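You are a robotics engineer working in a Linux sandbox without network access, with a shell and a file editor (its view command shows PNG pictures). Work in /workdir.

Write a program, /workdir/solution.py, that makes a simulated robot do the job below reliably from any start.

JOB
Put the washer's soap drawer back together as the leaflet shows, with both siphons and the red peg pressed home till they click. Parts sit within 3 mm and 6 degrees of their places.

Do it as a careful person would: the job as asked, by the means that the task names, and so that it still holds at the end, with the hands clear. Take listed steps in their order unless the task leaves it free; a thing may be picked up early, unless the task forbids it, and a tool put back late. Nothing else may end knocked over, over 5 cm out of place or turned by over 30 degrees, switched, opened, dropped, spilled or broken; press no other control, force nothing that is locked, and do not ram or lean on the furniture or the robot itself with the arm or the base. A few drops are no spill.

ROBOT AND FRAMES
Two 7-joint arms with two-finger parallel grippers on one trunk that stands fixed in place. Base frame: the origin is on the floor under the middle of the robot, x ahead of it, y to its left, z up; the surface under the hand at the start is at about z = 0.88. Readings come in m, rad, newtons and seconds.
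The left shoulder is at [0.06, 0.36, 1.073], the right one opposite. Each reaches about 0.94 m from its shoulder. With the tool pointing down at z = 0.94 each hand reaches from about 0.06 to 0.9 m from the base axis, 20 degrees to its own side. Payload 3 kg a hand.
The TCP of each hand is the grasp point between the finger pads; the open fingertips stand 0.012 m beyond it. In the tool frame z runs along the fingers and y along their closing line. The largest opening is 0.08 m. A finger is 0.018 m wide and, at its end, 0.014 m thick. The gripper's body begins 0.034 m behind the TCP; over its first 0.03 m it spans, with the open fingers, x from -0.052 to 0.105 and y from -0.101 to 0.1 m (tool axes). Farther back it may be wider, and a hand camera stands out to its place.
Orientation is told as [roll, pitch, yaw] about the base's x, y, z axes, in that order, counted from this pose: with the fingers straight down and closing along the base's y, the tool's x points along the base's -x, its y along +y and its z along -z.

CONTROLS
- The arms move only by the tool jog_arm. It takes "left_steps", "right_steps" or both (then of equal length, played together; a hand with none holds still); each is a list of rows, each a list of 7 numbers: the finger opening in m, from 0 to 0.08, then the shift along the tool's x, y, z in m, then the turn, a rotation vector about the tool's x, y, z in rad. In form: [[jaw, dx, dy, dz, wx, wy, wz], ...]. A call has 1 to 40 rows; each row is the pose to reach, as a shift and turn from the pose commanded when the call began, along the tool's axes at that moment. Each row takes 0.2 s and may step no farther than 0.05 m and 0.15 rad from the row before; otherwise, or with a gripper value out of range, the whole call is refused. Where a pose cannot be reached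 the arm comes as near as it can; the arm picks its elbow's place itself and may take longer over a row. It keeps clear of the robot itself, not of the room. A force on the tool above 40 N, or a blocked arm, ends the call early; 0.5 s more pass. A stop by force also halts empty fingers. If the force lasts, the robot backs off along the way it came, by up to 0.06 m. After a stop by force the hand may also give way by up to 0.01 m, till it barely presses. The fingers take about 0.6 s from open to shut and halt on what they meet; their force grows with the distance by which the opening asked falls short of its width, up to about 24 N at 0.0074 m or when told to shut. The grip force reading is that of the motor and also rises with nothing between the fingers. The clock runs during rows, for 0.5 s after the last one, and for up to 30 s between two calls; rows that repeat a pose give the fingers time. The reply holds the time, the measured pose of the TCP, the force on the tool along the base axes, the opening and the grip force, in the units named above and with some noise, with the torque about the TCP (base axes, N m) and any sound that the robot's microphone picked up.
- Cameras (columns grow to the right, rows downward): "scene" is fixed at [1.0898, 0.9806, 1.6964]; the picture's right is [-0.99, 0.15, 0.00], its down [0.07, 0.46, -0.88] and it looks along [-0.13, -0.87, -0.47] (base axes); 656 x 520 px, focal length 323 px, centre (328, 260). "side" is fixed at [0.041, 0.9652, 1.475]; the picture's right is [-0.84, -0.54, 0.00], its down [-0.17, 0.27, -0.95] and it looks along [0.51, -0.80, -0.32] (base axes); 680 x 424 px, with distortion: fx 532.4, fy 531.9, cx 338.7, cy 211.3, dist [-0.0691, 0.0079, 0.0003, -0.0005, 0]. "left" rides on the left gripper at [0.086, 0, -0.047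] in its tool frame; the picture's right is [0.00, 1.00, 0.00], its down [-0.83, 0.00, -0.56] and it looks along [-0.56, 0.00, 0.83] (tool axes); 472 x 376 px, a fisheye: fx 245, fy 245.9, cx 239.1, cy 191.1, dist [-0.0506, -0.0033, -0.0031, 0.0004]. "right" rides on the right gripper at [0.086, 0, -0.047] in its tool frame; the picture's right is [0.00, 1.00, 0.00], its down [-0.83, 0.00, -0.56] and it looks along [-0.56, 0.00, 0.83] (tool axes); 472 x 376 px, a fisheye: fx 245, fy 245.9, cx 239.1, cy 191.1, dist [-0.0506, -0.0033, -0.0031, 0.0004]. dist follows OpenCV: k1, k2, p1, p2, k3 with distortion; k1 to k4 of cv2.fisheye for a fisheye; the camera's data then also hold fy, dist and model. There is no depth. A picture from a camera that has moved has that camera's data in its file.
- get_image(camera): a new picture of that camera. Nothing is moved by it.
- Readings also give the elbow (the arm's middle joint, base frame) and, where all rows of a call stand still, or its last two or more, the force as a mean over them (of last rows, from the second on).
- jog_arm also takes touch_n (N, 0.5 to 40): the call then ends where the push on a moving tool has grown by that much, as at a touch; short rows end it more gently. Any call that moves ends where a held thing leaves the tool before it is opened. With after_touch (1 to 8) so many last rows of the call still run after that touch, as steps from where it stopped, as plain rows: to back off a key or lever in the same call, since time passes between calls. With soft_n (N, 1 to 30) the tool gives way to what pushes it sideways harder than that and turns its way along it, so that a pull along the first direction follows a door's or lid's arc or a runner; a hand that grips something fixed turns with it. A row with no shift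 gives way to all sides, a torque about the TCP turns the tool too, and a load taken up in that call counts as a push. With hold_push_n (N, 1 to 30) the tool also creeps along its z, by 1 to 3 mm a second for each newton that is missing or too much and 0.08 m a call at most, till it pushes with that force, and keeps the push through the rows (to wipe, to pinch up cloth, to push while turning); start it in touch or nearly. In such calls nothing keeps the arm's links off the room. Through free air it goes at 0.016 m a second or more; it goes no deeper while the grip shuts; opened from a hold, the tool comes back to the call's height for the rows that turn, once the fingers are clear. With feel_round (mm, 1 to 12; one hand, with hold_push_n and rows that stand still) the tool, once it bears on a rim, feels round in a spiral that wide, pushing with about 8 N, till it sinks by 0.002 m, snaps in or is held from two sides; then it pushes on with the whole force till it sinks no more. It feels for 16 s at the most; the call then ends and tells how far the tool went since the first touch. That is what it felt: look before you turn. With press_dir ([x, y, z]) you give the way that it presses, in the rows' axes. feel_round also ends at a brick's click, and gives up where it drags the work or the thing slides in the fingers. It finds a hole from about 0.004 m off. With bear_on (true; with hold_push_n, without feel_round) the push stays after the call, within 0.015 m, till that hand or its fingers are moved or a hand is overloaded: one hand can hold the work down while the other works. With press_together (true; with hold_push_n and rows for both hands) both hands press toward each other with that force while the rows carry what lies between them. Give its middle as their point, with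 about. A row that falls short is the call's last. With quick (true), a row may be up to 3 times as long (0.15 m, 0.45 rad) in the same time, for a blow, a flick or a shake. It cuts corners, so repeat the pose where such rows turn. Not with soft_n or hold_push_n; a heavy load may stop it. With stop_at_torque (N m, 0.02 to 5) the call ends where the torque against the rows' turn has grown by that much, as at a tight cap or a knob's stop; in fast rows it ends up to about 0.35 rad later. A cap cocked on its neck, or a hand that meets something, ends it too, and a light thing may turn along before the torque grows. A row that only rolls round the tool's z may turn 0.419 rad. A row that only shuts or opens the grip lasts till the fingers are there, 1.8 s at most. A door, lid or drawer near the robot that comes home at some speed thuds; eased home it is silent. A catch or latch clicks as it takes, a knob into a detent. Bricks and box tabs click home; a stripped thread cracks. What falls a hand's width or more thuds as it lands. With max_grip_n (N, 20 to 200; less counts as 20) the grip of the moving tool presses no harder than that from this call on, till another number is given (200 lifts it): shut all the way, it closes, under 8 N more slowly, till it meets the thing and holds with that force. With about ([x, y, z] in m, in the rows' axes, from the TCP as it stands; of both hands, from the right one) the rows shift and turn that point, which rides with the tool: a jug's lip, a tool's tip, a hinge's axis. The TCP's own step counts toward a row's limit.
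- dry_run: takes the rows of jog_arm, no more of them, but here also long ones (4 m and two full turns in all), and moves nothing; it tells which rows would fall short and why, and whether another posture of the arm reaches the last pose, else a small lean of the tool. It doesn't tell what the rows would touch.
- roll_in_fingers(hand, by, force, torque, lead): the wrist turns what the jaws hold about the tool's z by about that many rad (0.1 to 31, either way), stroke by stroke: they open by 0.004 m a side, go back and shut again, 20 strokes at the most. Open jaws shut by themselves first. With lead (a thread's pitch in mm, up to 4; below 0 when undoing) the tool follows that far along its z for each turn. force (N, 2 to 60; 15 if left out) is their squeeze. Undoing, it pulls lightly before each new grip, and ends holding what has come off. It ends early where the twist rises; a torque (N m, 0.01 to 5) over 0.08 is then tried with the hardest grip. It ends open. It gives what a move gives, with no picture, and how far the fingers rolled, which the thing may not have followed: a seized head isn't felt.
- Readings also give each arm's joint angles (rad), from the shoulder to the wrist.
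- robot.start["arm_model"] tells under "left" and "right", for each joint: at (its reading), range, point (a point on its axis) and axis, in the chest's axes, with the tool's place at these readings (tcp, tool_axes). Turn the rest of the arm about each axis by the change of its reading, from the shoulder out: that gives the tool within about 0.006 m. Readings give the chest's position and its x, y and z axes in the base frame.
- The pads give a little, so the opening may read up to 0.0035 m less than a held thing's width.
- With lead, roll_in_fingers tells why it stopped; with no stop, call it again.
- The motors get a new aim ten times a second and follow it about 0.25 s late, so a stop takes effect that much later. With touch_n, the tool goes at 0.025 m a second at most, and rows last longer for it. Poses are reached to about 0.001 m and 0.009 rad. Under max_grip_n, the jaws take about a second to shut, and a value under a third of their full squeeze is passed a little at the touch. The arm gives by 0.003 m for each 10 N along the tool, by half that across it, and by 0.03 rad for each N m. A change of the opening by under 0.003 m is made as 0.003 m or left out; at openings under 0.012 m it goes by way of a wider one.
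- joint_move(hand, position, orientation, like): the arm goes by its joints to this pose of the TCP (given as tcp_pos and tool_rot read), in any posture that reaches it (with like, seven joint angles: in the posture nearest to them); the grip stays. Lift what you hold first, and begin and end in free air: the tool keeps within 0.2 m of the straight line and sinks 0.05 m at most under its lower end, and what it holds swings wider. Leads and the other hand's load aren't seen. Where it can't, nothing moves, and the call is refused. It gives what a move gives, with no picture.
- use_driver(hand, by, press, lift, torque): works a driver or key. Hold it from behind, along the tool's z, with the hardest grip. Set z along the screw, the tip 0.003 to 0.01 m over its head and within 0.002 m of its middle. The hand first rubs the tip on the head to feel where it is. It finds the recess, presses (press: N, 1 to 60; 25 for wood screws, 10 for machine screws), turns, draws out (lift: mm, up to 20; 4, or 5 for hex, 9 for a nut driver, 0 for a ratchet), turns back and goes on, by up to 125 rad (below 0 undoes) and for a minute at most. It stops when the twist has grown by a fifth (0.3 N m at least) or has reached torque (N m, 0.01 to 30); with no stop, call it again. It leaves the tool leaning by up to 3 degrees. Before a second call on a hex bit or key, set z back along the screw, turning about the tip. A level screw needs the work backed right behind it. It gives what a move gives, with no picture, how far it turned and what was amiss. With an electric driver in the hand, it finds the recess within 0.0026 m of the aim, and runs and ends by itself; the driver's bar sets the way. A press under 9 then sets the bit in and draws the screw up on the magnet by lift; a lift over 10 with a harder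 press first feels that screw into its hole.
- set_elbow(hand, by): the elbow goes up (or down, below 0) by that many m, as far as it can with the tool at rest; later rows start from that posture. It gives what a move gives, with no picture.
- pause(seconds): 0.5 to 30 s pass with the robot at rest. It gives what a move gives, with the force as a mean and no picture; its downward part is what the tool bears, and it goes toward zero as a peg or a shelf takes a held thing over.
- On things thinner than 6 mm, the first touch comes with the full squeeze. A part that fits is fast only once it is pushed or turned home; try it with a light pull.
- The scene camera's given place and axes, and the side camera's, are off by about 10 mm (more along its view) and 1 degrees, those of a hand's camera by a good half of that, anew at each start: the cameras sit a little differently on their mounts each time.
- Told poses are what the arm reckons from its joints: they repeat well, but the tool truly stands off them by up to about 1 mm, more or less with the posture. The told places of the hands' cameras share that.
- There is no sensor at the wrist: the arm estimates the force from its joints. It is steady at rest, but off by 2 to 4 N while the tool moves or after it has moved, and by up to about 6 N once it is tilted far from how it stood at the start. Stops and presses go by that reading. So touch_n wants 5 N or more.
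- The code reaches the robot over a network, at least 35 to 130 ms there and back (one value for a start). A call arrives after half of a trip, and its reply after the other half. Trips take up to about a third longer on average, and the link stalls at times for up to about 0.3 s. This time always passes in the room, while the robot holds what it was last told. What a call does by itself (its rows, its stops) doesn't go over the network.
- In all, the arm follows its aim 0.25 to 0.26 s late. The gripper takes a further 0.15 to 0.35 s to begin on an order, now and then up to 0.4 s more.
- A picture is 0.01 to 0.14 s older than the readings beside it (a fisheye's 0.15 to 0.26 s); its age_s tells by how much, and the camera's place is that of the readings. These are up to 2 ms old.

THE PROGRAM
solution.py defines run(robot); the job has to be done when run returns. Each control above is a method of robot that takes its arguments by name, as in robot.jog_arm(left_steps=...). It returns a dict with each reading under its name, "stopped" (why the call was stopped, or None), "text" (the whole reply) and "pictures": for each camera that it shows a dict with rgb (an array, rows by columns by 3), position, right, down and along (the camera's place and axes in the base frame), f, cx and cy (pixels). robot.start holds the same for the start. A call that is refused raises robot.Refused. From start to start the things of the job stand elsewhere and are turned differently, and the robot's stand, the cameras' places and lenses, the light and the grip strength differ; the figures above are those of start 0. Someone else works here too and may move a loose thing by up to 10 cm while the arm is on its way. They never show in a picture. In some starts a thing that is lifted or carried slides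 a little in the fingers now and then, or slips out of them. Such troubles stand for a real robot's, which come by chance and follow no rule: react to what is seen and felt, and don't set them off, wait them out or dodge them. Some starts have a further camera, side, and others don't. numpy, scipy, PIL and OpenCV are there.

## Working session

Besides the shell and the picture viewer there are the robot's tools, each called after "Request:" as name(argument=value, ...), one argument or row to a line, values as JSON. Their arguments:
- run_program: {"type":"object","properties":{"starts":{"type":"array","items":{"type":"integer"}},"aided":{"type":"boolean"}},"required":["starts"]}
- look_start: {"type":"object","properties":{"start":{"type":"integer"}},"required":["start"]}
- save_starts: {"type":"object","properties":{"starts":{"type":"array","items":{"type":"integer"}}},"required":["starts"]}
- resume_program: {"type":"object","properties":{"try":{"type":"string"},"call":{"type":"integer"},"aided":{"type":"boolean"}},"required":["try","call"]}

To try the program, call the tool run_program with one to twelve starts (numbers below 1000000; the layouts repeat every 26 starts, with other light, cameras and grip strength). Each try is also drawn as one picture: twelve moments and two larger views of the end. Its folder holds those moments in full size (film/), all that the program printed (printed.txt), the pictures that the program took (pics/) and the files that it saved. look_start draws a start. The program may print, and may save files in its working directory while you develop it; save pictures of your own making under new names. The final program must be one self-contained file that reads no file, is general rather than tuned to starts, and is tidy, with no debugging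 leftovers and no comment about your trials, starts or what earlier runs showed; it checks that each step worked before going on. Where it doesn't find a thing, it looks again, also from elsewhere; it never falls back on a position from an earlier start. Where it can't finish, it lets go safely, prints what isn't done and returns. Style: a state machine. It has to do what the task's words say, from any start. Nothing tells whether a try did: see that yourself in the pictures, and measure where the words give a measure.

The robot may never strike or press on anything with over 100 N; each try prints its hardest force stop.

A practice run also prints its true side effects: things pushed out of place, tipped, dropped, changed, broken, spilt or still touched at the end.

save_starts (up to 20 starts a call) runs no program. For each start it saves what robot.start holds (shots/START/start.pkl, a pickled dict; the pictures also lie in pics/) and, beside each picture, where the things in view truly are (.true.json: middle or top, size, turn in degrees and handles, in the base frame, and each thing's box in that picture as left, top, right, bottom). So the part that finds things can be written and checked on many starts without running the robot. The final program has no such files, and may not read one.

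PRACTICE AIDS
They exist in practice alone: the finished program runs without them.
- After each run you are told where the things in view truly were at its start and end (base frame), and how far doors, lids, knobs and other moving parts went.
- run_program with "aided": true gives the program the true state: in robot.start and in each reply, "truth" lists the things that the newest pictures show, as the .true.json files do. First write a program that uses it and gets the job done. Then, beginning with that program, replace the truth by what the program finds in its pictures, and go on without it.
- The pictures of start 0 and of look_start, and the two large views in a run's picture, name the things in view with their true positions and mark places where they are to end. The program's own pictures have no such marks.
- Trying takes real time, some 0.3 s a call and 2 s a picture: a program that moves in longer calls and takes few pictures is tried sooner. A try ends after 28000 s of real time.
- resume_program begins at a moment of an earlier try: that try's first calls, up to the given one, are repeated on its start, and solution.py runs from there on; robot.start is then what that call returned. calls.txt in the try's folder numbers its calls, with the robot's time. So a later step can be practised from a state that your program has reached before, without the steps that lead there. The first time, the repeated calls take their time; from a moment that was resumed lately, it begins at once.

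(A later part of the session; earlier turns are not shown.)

View /workdir/v/a.png

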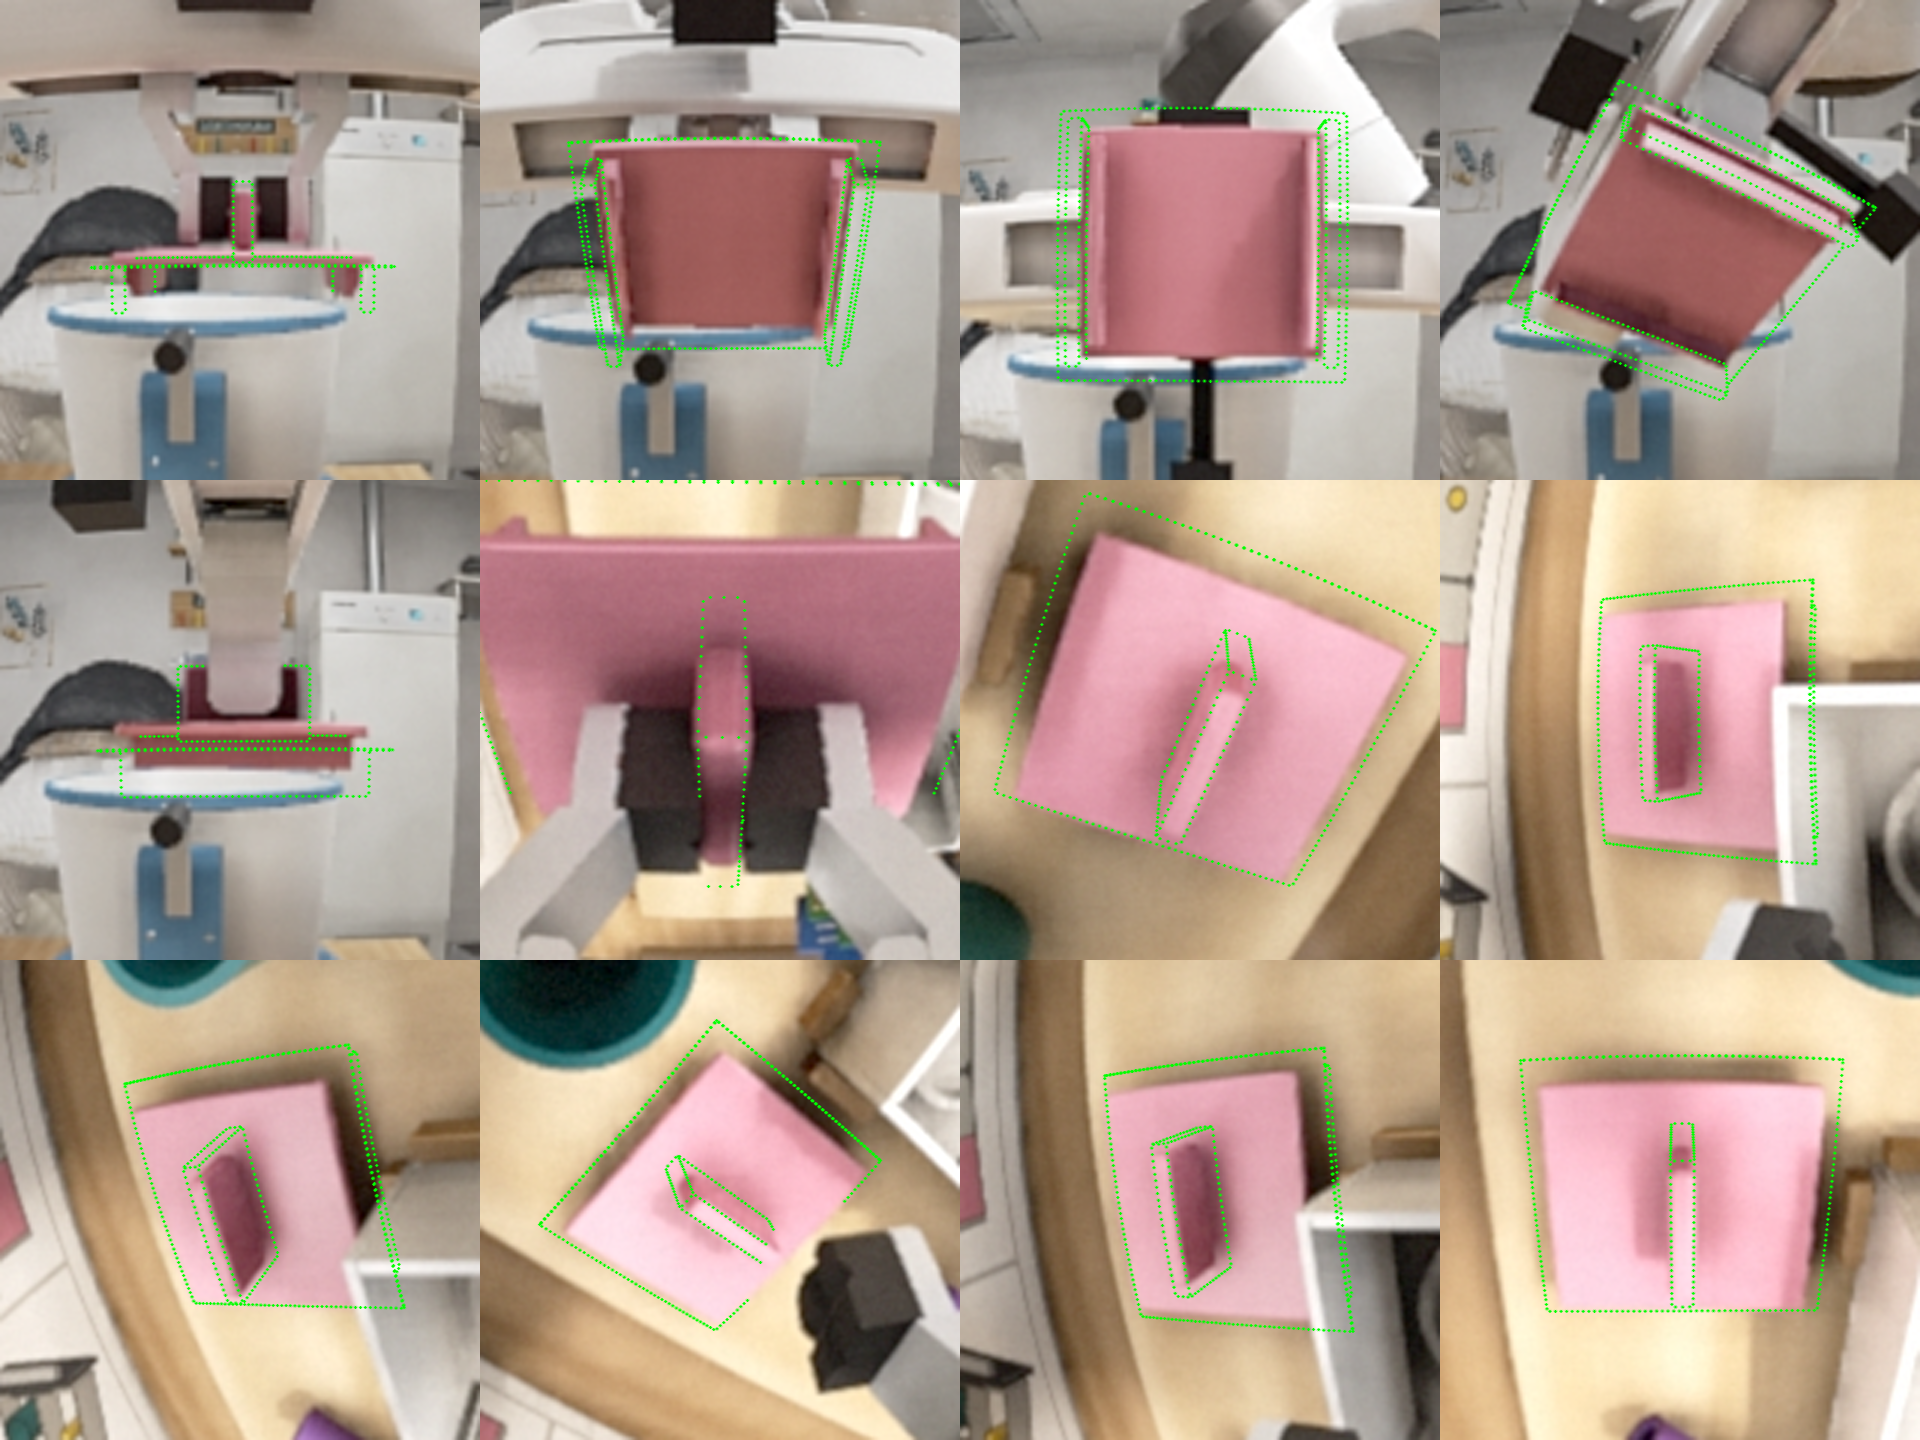

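View /workdir/v/b.png

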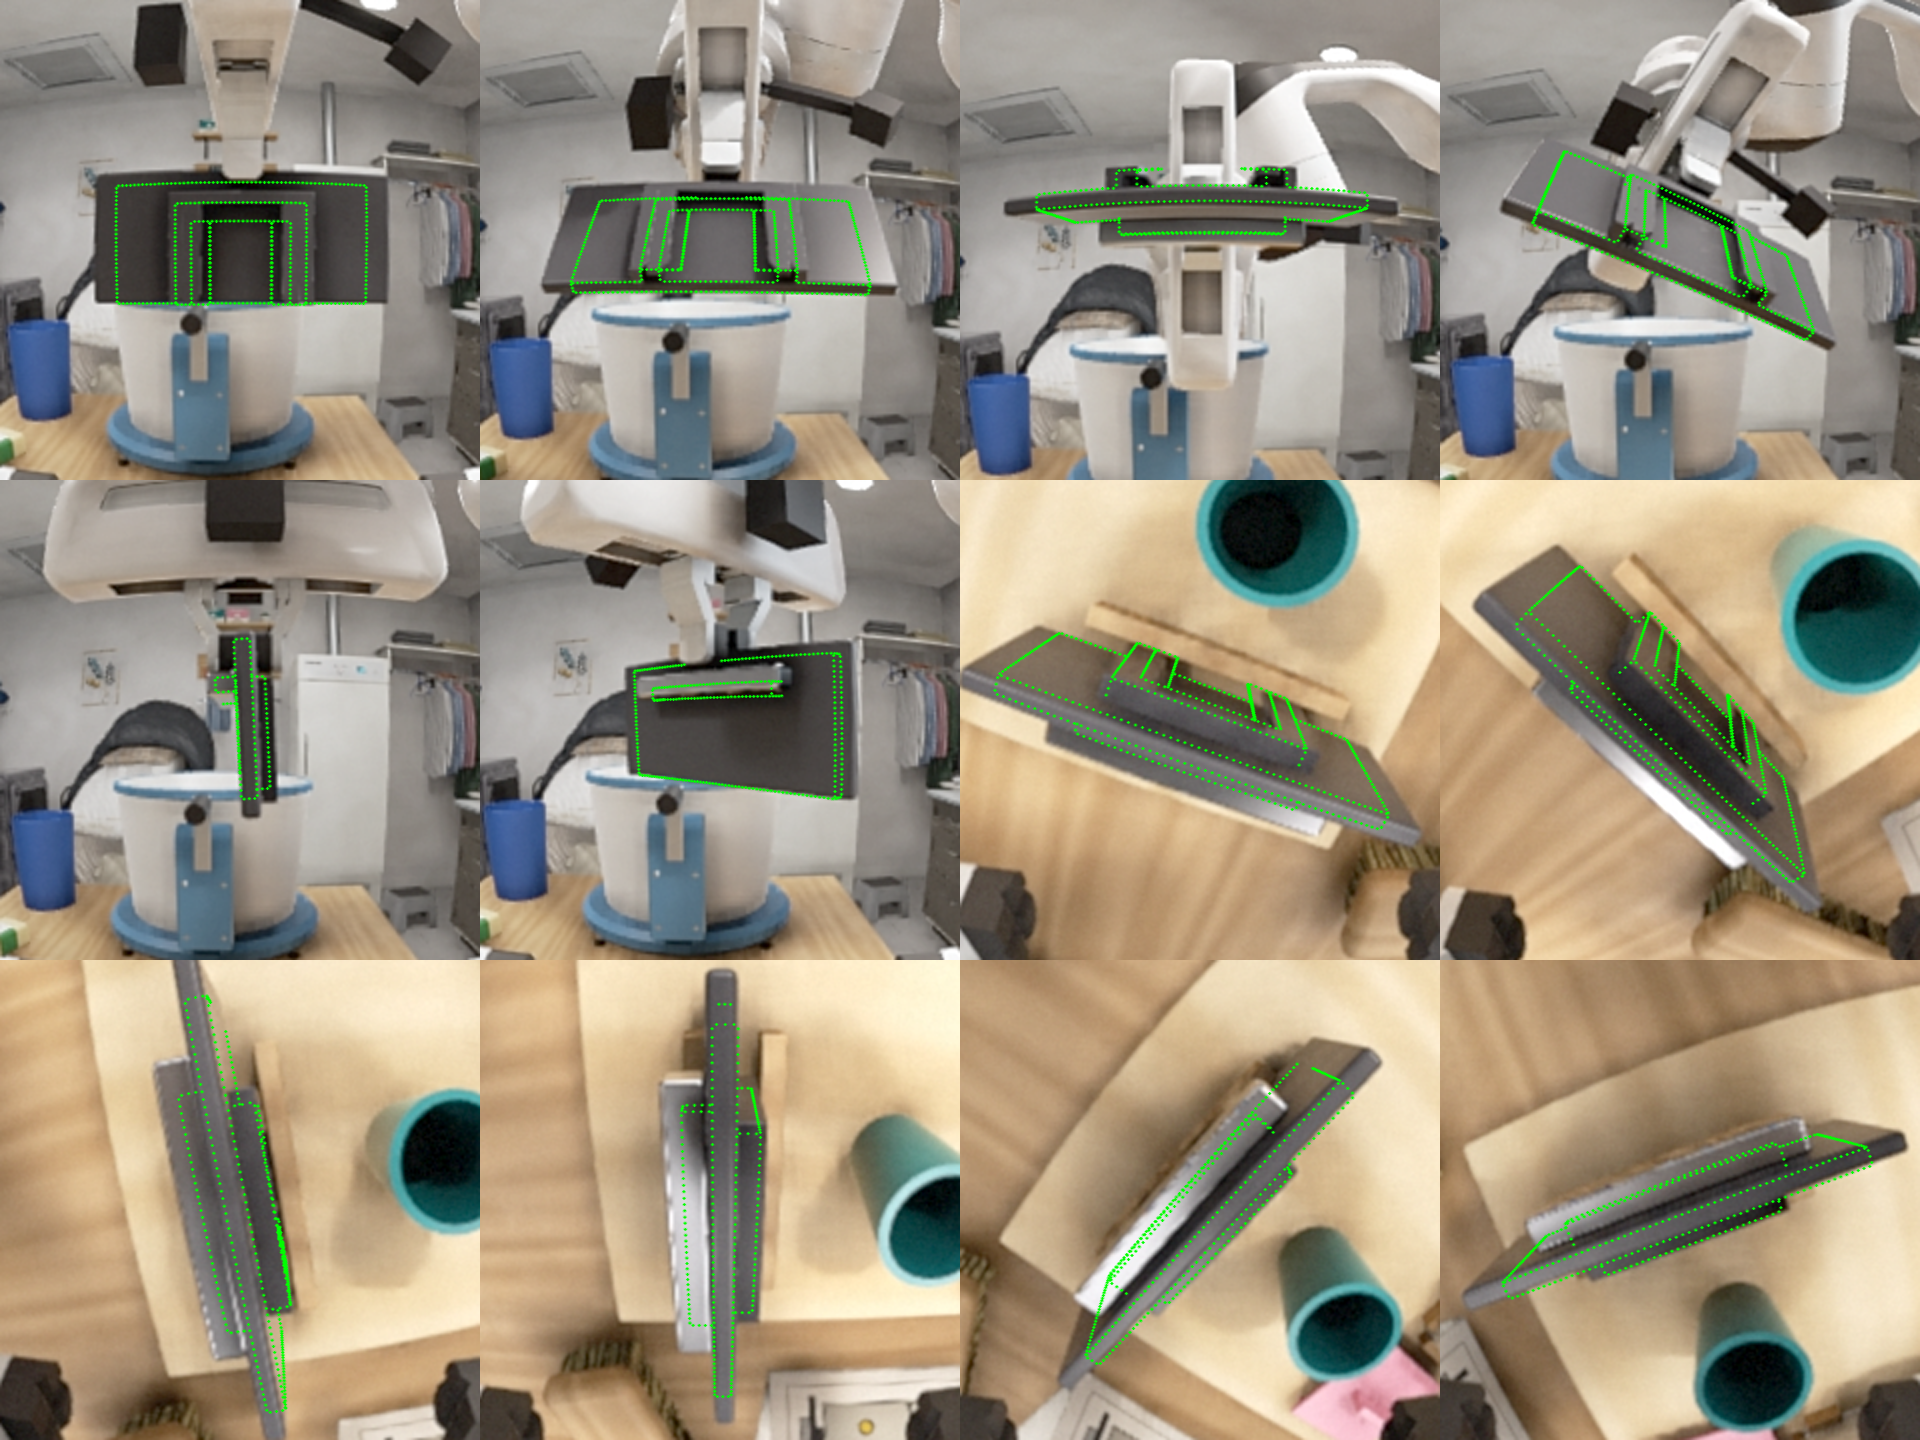

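```bash
cd /workdir; ls; ls dev src runs; wc -l src/* dev/*.py; cat src/a_geom.py
```

```text
dev
pics
rect.py
runs
sheet.py
shots
solution.py
src
start0
tab.py
v
dev:
cal0.pkl
cal1.pkl
fit0.py
fitbody.py
fitbody2.py
fitparts.py
he0.pkl
kin0.py
lib0.py
rv.py

runs:
002_start1
004_start0
005_start0
006_start0
007_start0
008_start0

src:
a_geom.py
c_view.py
  226 src/a_geom.py
  146 src/c_view.py
   55 dev/fit0.py
   70 dev/fitbody.py
   38 dev/fitbody2.py
   58 dev/fitparts.py
   10 dev/kin0.py
   34 dev/lib0.py
   11 dev/rv.py
  648 total
import itertools
import math

import cv2
import numpy as np
from scipy.spatial.transform import Rotation

# ---------------------------------------------------------------------------
# Poses (4 x 4 matrices; most helpers also take stacks of them)
# ---------------------------------------------------------------------------

MM = 0.001
DEG = math.pi / 180
EX, EY, EZ = np.eye(3)
HANDS = ("left", "right")
OTHER = {"left": "right", "right": "left"}
TOOL_DOWN = np.diag([-1.0, 1.0, -1.0])


def pose(position=(0, 0, 0), axes=np.eye(3)):
    position, axes = np.asarray(position, float), np.asarray(axes, float)
    out = np.zeros(np.broadcast_shapes(position.shape[:-1], axes.shape[:-2]) + (4, 4))
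    out[..., :3, :3], out[..., :3, 3], out[..., 3, 3] = axes, position, 1
    return out


def turn(vector):
    vector = np.asarray(vector, float)
    return Rotation.from_rotvec(vector.reshape(-1, 3)).as_matrix().reshape(vector.shape + (3,))


def turn_vector(axes):
    return Rotation.from_matrix(axes.reshape(-1, 3, 3)).as_rotvec().reshape(axes.shape[:-1])


def inverse(t):
    back = np.swapaxes(t[..., :3, :3], -1, -2)
    return pose(-(back @ t[..., :3, 3:])[..., 0], back)


def apply(t, points):
    return points @ np.swapaxes(t[..., :3, :3], -1, -2) + t[..., None, :3, 3]


def spot(t, point):
    return t[..., :3, :3] @ np.asarray(point, float) + t[..., :3, 3]


def nudge(six):
    six = np.asarray(six, float)
    return pose(six[..., :3], turn(six[..., 3:]))


def difference(a, b):
    """The shift and turn that lead from pose a to pose b, in the axes of a."""
    between = inverse(a) @ b
    return np.concatenate([between[..., :3, 3], turn_vector(between[..., :3, :3])], -1)


def shifted(t, by):
    return pose(t[..., :3, 3] + by, t[..., :3, :3])


def unit(v):
    return v / (np.linalg.norm(v, axis=-1, keepdims=True) + 1e-12)


def axes_from(z, x):
    z = unit(np.asarray(z, float))
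    x = unit(x - z * np.sum(x * z, -1, keepdims=True))
    return np.stack([x, np.cross(z, x), np.broadcast_to(z, x.shape)], -1)


def size(v):
    return np.linalg.norm(v, axis=-1)


# ---------------------------------------------------------------------------
# Solids made of boxes: distances and rays
# ---------------------------------------------------------------------------

class Boxes:
    """Oriented boxes. frames may carry leading axes: one set of boxes for each of several poses."""

    def __init__(self, frames, halves):
        self.frames, self.halves = frames, halves

    @staticmethod
    def spanning(spans):
        """From rows of x0, x1, y0, y1, z0, z1 in mm."""
        spans = np.array(spans, float).reshape(-1, 3, 2) * MM
        return Boxes(pose(spans.mean(2)), np.abs(spans[..., 1] - spans[..., 0]) / 2)

    @staticmethod
    def around(x, y, z0, z1, radius, count=4):
        """An upright cylinder (mm) as a star of boxes."""
        axes = turn(np.arange(count)[:, None] * math.pi / count * EZ)
        half = np.array([radius, radius * math.tan(math.pi / 2 / count), (z1 - z0) / 2]) * MM
        return Boxes(pose(np.array([x, y, (z0 + z1) / 2]) * MM, axes), np.tile(half, (count, 1)))

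    @staticmethod
    def join(sets):
        sets = [s for s in sets if s is not None] or [Boxes.spanning([])]
        lead = np.broadcast_shapes(*[s.frames.shape[:-3] for s in sets])
        return Boxes(np.concatenate([np.broadcast_to(s.frames, lead + s.frames.shape[-3:]) for s in sets], -3),
                     np.concatenate([s.halves for s in sets]))

    def at(self, t):
        return Boxes(t[..., None, :, :] @ self.frames, self.halves)

    def grown(self, by):
        return Boxes(self.frames, np.maximum(self.halves + by, 0.1 * MM))

    def corners(self):
        signs = np.array(list(itertools.product((-1, 1), repeat=3)))
        points = apply(self.frames, signs * self.halves[:, None])
        return points.reshape(points.shape[:-3] + (-1, 3))

    def distance(self, points):
        """Signed distance of points (..., 3) from each box: (..., boxes)."""
        back = inverse(self.frames)
        local = (points @ back[:, :3, :3].reshape(-1, 3).T).reshape(points.shape[:-1] + (-1, 3)) + back[:, :3, 3]
        over = np.abs(local) - self.halves
        return size(np.maximum(over, 0)) + np.minimum(over.max(-1), 0)

    def gap(self, fixed, enough=0.03):
        """The least gap to the fixed boxes for each pose, by separating axes; below 0 where they overlap."""
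        lead = self.frames.shape[:-3]
        frames = self.frames.reshape((-1,) + self.frames.shape[-3:])
        out = np.full(len(frames), float(enough))
        if not len(fixed.halves) or not frames.size:
            return out.reshape(lead)
        for start in range(0, len(frames), 400):
            some = frames[start:start + 400]
            n, i, j = np.nonzero(fixed.distance(some[..., :3, 3]) - size(self.halves)[:, None] < enough)
            between = inverse(some)[n, i] @ fixed.frames[j]
            r, t, a, b = between[:, :3, :3], between[:, :3, 3], self.halves[i], fixed.halves[j]
            q = np.abs(r)
            best = np.maximum((np.abs(t) - a - np.einsum("nij,nj->ni", q, b)).max(1),
                              (np.abs(np.einsum("nij,ni->nj", r, t)) - b - np.einsum("nij,ni->nj", q, a)).max(1))
            near = best < enough
            n, r, q, t, a, b, best = n[near], r[near], q[near], t[near], a[near], b[near], best[near]
            u, v = [1, 2, 0], [2, 0, 1]
            apart = (np.abs(t[:, v, None] * r[:, u] - t[:, u, None] * r[:, v])
                     - a[:, u, None] * q[:, v] - a[:, v, None] * q[:, u]
                     - b[:, None, u] * q[:, :, v] - b[:, None, v] * q[:, :, u])
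            sine = np.sqrt(np.maximum(1 - r * r, 1e-12))
            best = np.maximum(best, np.where(sine > 0.02, apart / sine, -1).reshape(-1, 9).max(1, initial=-1))
            np.minimum.at(out, start + n, best)
        return out.reshape(lead)

    def depth(self, origins, rays):
        """How far each ray (n, 3) runs before it is in a box, for each pose; inf where it meets none."""
        back = inverse(self.frames).astype(np.float32)
        origins = np.broadcast_to(origins, rays.shape).T.astype(np.float32)
        rays = rays.T.astype(np.float32)
        out = np.full(self.frames.shape[:-3] + (rays.shape[1],), np.inf, np.float32)
        for k, half in enumerate(self.halves.astype(np.float32)):
            axes = back[..., k, :3, :3]
            steps = 1 / (axes @ rays + np.float32(1e-9))
            middle = -(axes @ origins + back[..., k, :3, 3:]) * steps
            reach = np.abs(steps) * half[:, None]
            enter, leave = np.maximum((middle - reach).max(-2), 0), (middle + reach).min(-2)
            np.minimum(out, np.where(enter < leave, enter, np.inf), out=out)
        return out


class Shape:
    """A rigid thing of boxes and turned bodies (mm), with points along its edges for the cameras.

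    A turned body is (x, y, profile), the profile being (z, radius) pairs from the bottom up and, for a
    hollow, down again inside. Each edge point has a direction and the normals of its two faces.
    """

    FACETS = 36

    def __init__(self, boxes=(), turned=(), step=2.5):
        flat = Boxes.spanning(boxes)
        outer, inner, edges = [flat], [flat.grown(-0.15 * MM)], [self._box_edges(flat, step * MM)]
        for x, y, profile in turned:
            edges.append(self._turned_edges(x, y, np.array(profile, float), step))
            for (z0, r0), (z1, r1) in zip(profile, profile[1:]):
                if z1 - z0 > 3:
                    outer.append(Boxes.around(x, y, z0, z1, max(r0, r1)))
                    inner.append(Boxes.around(x, y, z0 + 0.2, z1 - 0.2, 0.9 * min(r0, r1)))
                elif z1 > z0:
                    outer.append(Boxes.around(x, y, z0, z1, (r0 + r1) / 2))
        self.solid, self.core = Boxes.join(outer), Boxes.join(inner)
        self.points, self.along, self.face_a, self.face_b = np.concatenate(edges, 1)
        self.sharp = np.sum(self.face_a * self.face_b, 1) < 0.3
        self.middle = (self.points.min(0) + self.points.max(0)) / 2
        self.radius = size(self.points - self.middle).max()

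    @staticmethod
    def _box_edges(flat, step):
        rows = [np.zeros((4, 0, 3))]
        for frame, half in zip(flat.frames, flat.halves):
            for k, sa, sb in itertools.product(range(3), (-1, 1), (-1, 1)):
                t, a, b = np.eye(3)[k], sa * np.eye(3)[k - 1], sb * np.eye(3)[k - 2]
                count = max(1, int(2 * half[k] / step + 0.37))
                points = frame[:3, 3] + (a + b) * half + np.outer((np.arange(count) + 0.5) / count * 2 - 1, t * half)
                beside = points[:, None] + 0.4 * MM * np.array([a - b, b - a, a + b])
                points = points[flat.distance(beside).min((1, 2)) > 0]
                rows.append(np.stack(np.broadcast_arrays(points, t, a, b)))
        return np.concatenate(rows, 1)

    def _turned_edges(self, x, y, profile, step):
        angles = np.arange(self.FACETS) * 2 * math.pi / self.FACETS
        out, before, after = [np.stack([np.cos(angles + d), np.sin(angles + d), 0 * angles], 1)
                              for d in (0, -math.pi / self.FACETS, math.pi / self.FACETS)]
        profile = np.vstack([[profile[0, 0], 0], profile, [profile[-1, 0], 0]])
        ways = unit(np.diff(profile, axis=0))
        rows = []
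        for k in range(1, len(profile) - 1):
            (z, r), (a, b) = profile[k], ways[k - 1:k + 1]
            if a[1] * b[0] - a[0] * b[1] > 0:
                rows.append(np.stack([(np.array([x, y, z]) + r * out) * MM, np.cross(EZ, out),
                                      a[0] * out - a[1] * EZ, b[0] * out - b[1] * EZ]))
            if b[0] > 0.5:
                count = max(1, int(size(profile[k + 1] - profile[k]) / step + 0.37))
                for share in (np.arange(count) + 0.5) / count:
                    z, r = profile[k] + share * (profile[k + 1] - profile[k])
                    rows.append(np.stack([(np.array([x, y, z]) + r * out) * MM, b[0] * EZ + b[1] * out,
                                          b[0] * before - b[1] * EZ, b[0] * after - b[1] * EZ]))
        return np.concatenate(rows, 1)
```

```bash
cd /workdir; cat src/c_view.py; cat dev/fitparts.py; cat dev/kin0.py; cat dev/lib0.py; cat sheet.py
```

```text
# ---------------------------------------------------------------------------
# Pictures, and fitting shapes to their edges
# ---------------------------------------------------------------------------

class View:
    """A picture of a hand's camera. frame is the camera's pose, hides is what may stand in its way."""

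    def __init__(self, picture, hand, tool, jaw):
        self.hand, self.tool, self.jaw = hand, tool, jaw
        self.rgb = np.asarray(picture["rgb"])
        self.smooth = cv2.GaussianBlur(self.rgb.astype(np.float32), (0, 0), 0.6)
        self.focal = np.array([picture["f"], picture.get("fy", picture["f"])])
        self.centre = np.array([picture["cx"], picture["cy"]])
        self.bend = np.array(picture.get("dist", np.zeros(4)), float)[:4]
        u, _, vt = np.linalg.svd(np.array([picture["right"], picture["down"], picture["along"]], float).T)
        self.told = pose(picture["position"], u @ vt)
        self.frame = self.told
        self.hides = Boxes.join([])
        self._tints = {}

    @property
    def eye(self):
        return self.frame[:3, 3]

    def _bent(self, angle):
        square = angle * angle
        return angle * (1 + square * np.polyval(self.bend[::-1], square))

    def pixels(self, points):
        local = (points - self.eye) @ self.frame[:3, :3]
        off = size(local[..., :2])[..., None] + 1e-12
        angle = np.minimum(np.arctan2(off, local[..., 2:]), 1.4)
        return self.centre + self.focal * self._bent(angle) * local[..., :2] / off

    def rays(self, pixels):
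        flat = (pixels - self.centre) / self.focal
        off = size(flat)[..., None] + 1e-12
        angle = off.copy()
        for _ in range(8):
            angle += off - self._bent(angle)
        return np.concatenate([np.sin(angle) * flat / off, np.cos(angle)], -1) @ self.frame[:3, :3].T

    def inside(self, pixels):
        limit = np.array(self.rgb.shape[1::-1]) - 4
        return np.all((pixels > 3) & (pixels < limit), -1) & (size((pixels - self.centre) / self.focal) < 0.96)

    def clear(self, points, boxes=None):
        """Whether nothing known stands between the camera and each point."""
        rays = self.eye - points
        return (boxes or self.hides).depth(points, unit(rays)) > size(rays)

    def sample(self, image, pixels):
        pixels = pixels.astype(np.float32)
        return cv2.remap(image, pixels[..., 0], pixels[..., 1], cv2.INTER_LINEAR, borderMode=cv2.BORDER_REPLICATE)

    def tint(self, colour):
        """How well each pixel shows that colour, from 0 to 1."""
        if colour not in self._tints:
            self._tints[colour] = colour_match(self.smooth, colour)
        return self._tints[colour]


class Edges:
    """The points of a shape's edges that a view shows, and where the picture has them."""

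    def __init__(self, view, shape, t, reach, colour=None, creases=True):
        self.view = view
        toward = unit(spot(inverse(t), view.eye) - shape.points)
        a, b = np.sum(toward * shape.face_a, 1), np.sum(toward * shape.face_b, 1)
        outline = a * b < 0
        pick = np.nonzero(outline | (shape.sharp & (np.minimum(a, b) > 0) & creases))[0]
        pick = pick[np.abs(np.sum(toward[pick] * shape.along[pick], 1)) < 0.97]
        pick = pick[view.inside(view.pixels(apply(t, shape.points[pick])))]
        pick = pick[np.isinf(shape.core.depth(shape.points[pick], toward[pick]))]
        pick = pick[view.clear(apply(t, shape.points[pick] + toward[pick] * MM))]
        outward = unit(shape.face_a[pick] + shape.face_b[pick])
        if not creases:
            free = np.isinf(shape.core.depth(shape.points[pick] + outward * MM, -toward[pick]))
            pick, outward = pick[free], outward[free]
        self.index, self.points = pick, shape.points[pick]
        self.normal, self.found, self.weight = np.zeros((len(pick), 2)), np.zeros((len(pick), 2)), np.zeros(len(pick))
        if len(pick):
            pixels = view.pixels(apply(t, self.points))
            along = unit(view.pixels(apply(t, self.points + 0.1 * MM * shape.along[pick])) - pixels)
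            self.normal = along[:, ::-1] * (-1, 1)
            out = view.pixels(apply(t, self.points + 0.1 * MM * outward)) - pixels
            self.normal *= np.where(np.sum(out * self.normal, 1) < 0, -1, 1)[:, None]
            self._search(pixels, along, reach, colour, outline[pick] & (not creases))

    def _search(self, pixels, along, reach, colour, bordering):
        steps = np.arange(-reach - 2, reach + 2.01, 0.25)
        line = pixels[:, None] + steps[:, None] * self.normal[:, None]
        profile = sum(self.view.sample(self.view.smooth, line + k * along[:, None]) for k in (-1, 0, 1)) / 3
        slope = size(profile[:, 4:] - profile[:, :-4])[:, 5:-5]
        steps, middle = steps[8:-8], slope[:, 1:-1]
        score = middle * (middle >= slope[:, :-2]) * (middle > slope[:, 2:]) * np.exp(-0.5 * (steps / reach) ** 2)
        if colour:
            tint = self.view.sample(self.view.tint(colour), line)
            step = np.clip((tint[:, :-16] - tint[:, 16:] - 0.1) / 0.4, 0, 1)
            score *= np.where(bordering[:, None], step, 1)
        rows, best = np.arange(len(pixels)), score.argmax(1)
        before, peak, after = slope[rows, best], slope[rows, best + 1], slope[rows, best + 2]
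        offset = steps[best] + 0.25 * np.clip(0.5 * (before - after) / (before - 2 * peak + after - 1e-9), -1, 1)
        self.found = pixels + offset[:, None] * self.normal
        self.weight = np.clip((score[rows, best] - 4) / 10, 0, 1)

    def misses(self, t):
        return np.sum((self.view.pixels(apply(t, self.points)) - self.found) * self.normal, -1)

    def system(self, t, tolerance):
        """Normal equations for a small shift and turn of t along its own axes."""
        miss = self.misses(t)
        slopes = (self.misses(t @ nudge(np.eye(6) * 1e-5)) - miss) / 1e-5
        weight = self.weight / (1 + (miss / tolerance) ** 2) ** 2 / EDGE_NOISE ** 2
        return (slopes * weight) @ slopes.T, (slopes * weight) @ miss


EDGE_NOISE = 0.8


class Fit:
    """A shape's pose, fitted to the edges in some views, starting from and held near a guess.

    The spread tells how far the pose may differ from the guess: six numbers along and about the axes of
    the frame `about` (the shape's own if not given). support is the share of edge points that agree.
    """

    def __init__(self, views, shape, guess, spread, about=None, reaches=(4, 2.5, 1.5, 1.5), start=None, **how):
        link = np.eye(4) if about is None else inverse(about) @ guess
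        carry = np.zeros((6, 6))
        carry[:3, :3] = carry[3:, 3:] = link[:3, :3]
        carry[:3, 3:] = np.cross(link[:3, 3], link[:3, :3].T).T
        prior = carry.T @ np.diag(np.asarray(spread, float) ** -2.0) @ carry
        self.pose = guess if start is None else start
        for reach in reaches:
            self.edges = [Edges(view, shape, self.pose, reach, **how) for view in views]
            for _ in range(3):
                systems = [e.system(self.pose, max(0.6, reach * 0.6)) for e in self.edges]
                self.knowledge = sum((s[0] for s in systems), np.zeros((6, 6)))
                pull = sum(s[1] for s in systems) + prior @ difference(guess, self.pose)
                self.pose = self.pose @ nudge(-np.linalg.solve(self.knowledge + prior, pull))
        agree = np.concatenate([(np.abs(e.misses(self.pose)) < 0.9) * (e.weight > 0.3) for e in self.edges] + [[]])
        self.count = len(agree)
        self.support = agree.sum() / max(self.count, 1)

import pickle,glob,json,sys
exec(open('../src/a_geom.py').read()); exec(open('../src/c_view.py').read())
np.set_printoptions(precision=2,suppress=True,linewidth=150)
he=pickle.load(open('he0.pkl','rb')); cal=pickle.load(open('cal1.pkl','rb'))
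log=pickle.load(open('../runs/008_start0/log.pkl','rb'))
def fingers(j):
    j=j*500
    return Boxes.spanning([(-10,10,s*(j-0.5),s*(j+15),-10,13) for s in(1,-1)]+[(-11,11,s*(j+8),s*(j+27),-35,-5) for s in(1,-1)]+[(-20,20,-104,104,-105,-33)])
def lv(i):
    tag,c,p,L,R,jaw=log[i]; T={'left':pose(*L),'right':pose(*R)}
    v=View(p,c,T[c],0); v.frame=v.told@nudge(he[c]); v.T=T
    v.hides=Boxes.join([fingers(max(jaw[h],0.006)).at(T[h]) for h in T]); return v
def fv(name,run='006'):
    f=f'../runs/{run}_start0/pics/{name}.png'; p=json.load(open(f[:-4]+'.json')); p['rgb']=cv2.imread(f)[:,:,::-1].copy()
    v=View(p,name[4:],None,0); v.frame=cal[f]; tool=v.frame@inverse(pose([.086,0,-.047],np.array([[0,1,0],[-.827,0,-.562],[-.562,0,.827]]).T)); v.hides=fingers(.08).grown(.004).at(tool); return v
def draw(items,out,sc=3,cols=4,half=80):
    ims=[]
    for v,sh,t in items:
        e=Edges(v,sh,t,1.5); c=np.clip(v.pixels(spot(t,sh.middle)).astype(int),half,np.array([472,376])-half)-half
        im=(255*(v.rgb/255.)**.7).astype(np.uint8)[c[1]:c[1]+2*half,c[0]:c[0]+2*half]; im=cv2.resize(im,None,fx=sc,fy=sc,interpolation=cv2.INTER_CUBIC)
        for u in v.pixels(apply(t,e.points)): cv2.circle(im,tuple(np.round(((u-c+.5)*sc-.5)*8).astype(int).tolist()),7,(0,255,0),-1,cv2.LINE_AA,3)
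        ims.append(im)
    while len(ims)%cols: ims.append(ims[0]*0)
    cv2.imwrite(out,np.vstack([np.hstack(ims[k:k+cols]) for k in range(0,len(ims),cols)])[:,:,::-1])
def pfit(mk,G,groups,fixed=()):
    "groups: list of [view,pose,spread]; every view has its own pose"
    keys=[k for k in G if k not in fixed]; G=dict(G); G0=dict(G); cur=[g[1] for g in groups]
    for reach in (6,4,3,2,2,1.5,1.5,1.5,1.5):
        sh=mk(**G); shs=[mk(**{**G,k:G[k]+1e-3}) for k in keys]; nk=len(keys); H=np.eye(nk)/(0.3 if reach>3 else 1.5)**2; b=H@np.array([G[k]-G0[k] for k in keys])*0.3; 
        for j,(v,t0,sp) in enumerate(groups):
            cur[j]=Fit([v],sh,t0,sp,reaches=(reach,),start=cur[j]).pose; t=cur[j]
            e=Edges(v,sh,t,reach); m=e.misses(t); w=e.weight/(1+(m/max(.5,reach*.4))**2)**2/.5**2
            Jp=(e.misses(t@nudge(np.eye(6)*1e-5))-m)/1e-5; P0=e.points; Jg=[]
            for s in shs:
                e.points=s.points[e.index] if len(s.points)==len(sh.points) else P0; Jg.append((e.misses(t)-m)/1e-3)
            Jg=np.array(Jg); A=(Jp*w)@Jp.T+np.diag(np.array(sp)**-2.); B=(Jg*w)@Jp.T
            H+=(Jg*w)@Jg.T-B@np.linalg.solve(A,B.T); b+=(Jg*w)@m
        d=-np.linalg.solve(H,b)
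        for k,x in zip(keys,d): G[k]+=x
    sd=np.sqrt(np.diag(np.linalg.inv(H)))
    print({k:f'{G[k]:.2f}~{s:.2f}' for k,s in zip(keys,sd)})
    for g,t in zip(groups,cur): print('   ',difference(g[1],t)*1000)
    return [(g[0],mk(**G),t) for g,t in zip(groups,cur)]
RZ=lambda a: turn(EZ*a*DEG)
SP=[.002]*3+[.01]*3
def held(idx,h,i0,t0):
    g=inverse(pose(*log[i0][3 if h=='left' else 4]))@t0
    return [[v,v.T[h]@g,SP] for v in map(lv,idx)]
if __name__=='__main__':
    items=[]
    def cover(L,W,z0,z1,rl,ri,ro,fl,fw,H,zb): return Shape([(-L,L,-W,W,z0,z1),(-rl,rl,ri,ro,zb,z0),(-rl,rl,-ro,-ri,zb,z0),(-fl,fl,-fw,fw,z1,H)],step=1.5)
    t=pose([.765,-.105,.889],RZ(-90))
    items+=pfit(cover,dict(L=30,W=31.5,z0=8,z1=11,rl=27,ri=25.5,ro=28.7,fl=15,fw=3,H=27,zb=0),held([3,4,5,6,7,2],'right',1,t)+[[fv(n),t,[.001]*3+[.003]*3] for n in('042_right','014_right','012_right','040_right','009_right')]+[[lv(0),t,[.001]*3+[.003]*3]],fixed=('H',))
    draw(items,'../v/a.png')
    def front(T,W,H,fd,fw,fh,lt,li,gi,ft,hd,hw,h0,h1): return Shape([(0,T,-W,W,0,H),(-fd,0,-fw,fw,ft,fh)]+[b for s in(1,-1) for b in((-fd,0,s*gi,s*fw,0,ft),(-fd,-fd+lt,s*li,s*gi,0,ft))]+[(T,hd,-hw,hw,h0,h1)],step=2)
    t=pose([.735,-.2475,.889],RZ(-90))
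    items=pfit(front,dict(T=7,W=72,H=64,fd=8,fw=33,fh=53,lt=3.5,li=19,gi=27,ft=46,hd=19,hw=40,h0=42,h1=52),[[v,t_,[.003]*3+[.03]*3] for v,t_,_ in held([11,12,13,14,15,16],'right',9,t)]+[[fv(n),t,[.002]*3+[.01]*3] for n in('026_right','028_right','030_right','033_right','035_right','037_right')])
    draw(items,'../v/b.png',sc=2,half=120)
import numpy as np,pickle
from scipy.spatial.transform import Rotation as Rot
st=pickle.load(open('../shots/0/start.pkl','rb'))
def fk(h,q):
    m=st['arm_model'][h]; R=np.eye(3); p=np.array([0,0,1.0729]); A=[];Pn=[]
    for i in range(7):
        a=np.array(m['axis'][i]); a/=np.linalg.norm(a); c=np.array(m['point'][i]); A.append(R@a); Pn.append(R@c+p)
        Q=Rot.from_rotvec(a*(q[i]-m['at'][i])).as_matrix(); p=p+R@(c-Q@c); R=R@Q
    t=R@np.array(m['tcp'])+p; A=np.array(A);Pn=np.array(Pn)
    return t,R@np.array(m['tool_axes']).T,np.vstack([np.cross(A,t-Pn).T,A.T]),Pn
import numpy as np, math, json, pickle, time
from scipy.spatial.transform import Rotation as Rot
R0=np.diag([-1.,1.,-1.])
def rot(rpy): return Rot.from_euler('xyz',rpy).as_matrix()@R0
def rpy(R): return Rot.from_matrix(R@R0).as_euler('xyz')
class B:
    def __init__(s,robot):
        s.r=robot; s.last=robot.start
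        s.jaw={h:min(0.08,robot.start[h+'_gripper_width']) for h in('left','right')}
    def pose(s,h): return np.array(s.last[h+'_tcp_pos']),rot(s.last[h+'_tool_rot'])
    def go(s,h,p=None,R=None,jaw=None,v=0.04,w=0.13,hold=1,**kw):
        p0,Ra=s.pose(h)
        p=p0 if p is None else np.array(p,float); R=Ra if R is None else R
        if jaw is not None: s.jaw[h]=jaw
        d=Ra.T@(p-p0); rv=Rot.from_matrix(Ra.T@R).as_rotvec()
        n=max(1,math.ceil(np.linalg.norm(d)/v),math.ceil(np.linalg.norm(rv)/w))
        m=min(n,40-hold)
        rows=[[s.jaw[h],*(d*k/n),*(rv*k/n)] for k in range(1,m+1)]
        rows+= [rows[-1]]*hold
        s.last=s.r.jog_arm(**{h+'_steps':[[float(x) for x in r] for r in rows]},**kw)
        if s.last['stopped']: print('STOP',h,s.last['stopped'])
        elif m<n: return s.go(h,p,R,jaw,v,w,hold,**kw)
        return s.last
    def cam(s,h,target,dist,r):
        R=rot(r); al=R@np.array([-0.562,0,0.827])
        c=np.array(target)-al*dist
        s.go(h,c-R@np.array([0.086,0,-0.047]),R)
        return s.pic(h)
    def pic(s,c):
        s.lastpic=s.r.get_image(camera=c); return s.lastpic['pictures'][c]
def frame(z,x):
    z=np.array(z,float); z/=np.linalg.norm(z); x=np.array(x,float); x-=z*(x@z); x/=np.linalg.norm(x); return np.stack([x,np.cross(z,x),z],1)
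def brief(r,h):
    return f"t={r['clock']} p={r[h+'_tcp_pos']} F={r[h+'_contact_force']} w={r[h+'_gripper_width']} gf={r[h+'_finger_force']} stop={r['stopped']} "+str({k:v for k,v in r.items() if not k.startswith(('left','right','chest','text','truth','pictures','clock','stopped'))})
import sys,cv2,numpy as np
# usage: sheet.py out cols scale files...
out,cols,sc=sys.argv[1],int(sys.argv[2]),float(sys.argv[3])
ims=[]
for f in sys.argv[4:]:
    crop=None
    if '@' in f:
        f,c=f.split('@'); crop=[int(x) for x in c.split(',')]
    im=cv2.imread(f)
    if im is None: print('missing',f); continue
    if crop: im=im[crop[1]:crop[3],crop[0]:crop[2]]
    im=cv2.resize(im,None,fx=sc,fy=sc,interpolation=cv2.INTER_CUBIC if sc>=1 else cv2.INTER_AREA)
    cv2.putText(im,f[-32:],(3,12),0,0.4,(0,255,255),1)
    ims.append(im)
h=max(i.shape[0] for i in ims); w=max(i.shape[1] for i in ims)
rows=(len(ims)+cols-1)//cols
S=np.zeros((rows*h,cols*w,3),np.uint8)
for k,i in enumerate(ims): S[k//cols*h:k//cols*h+i.shape[0],k%cols*w:k%cols*w+i.shape[1]]=i
cv2.imwrite(out,S)
```

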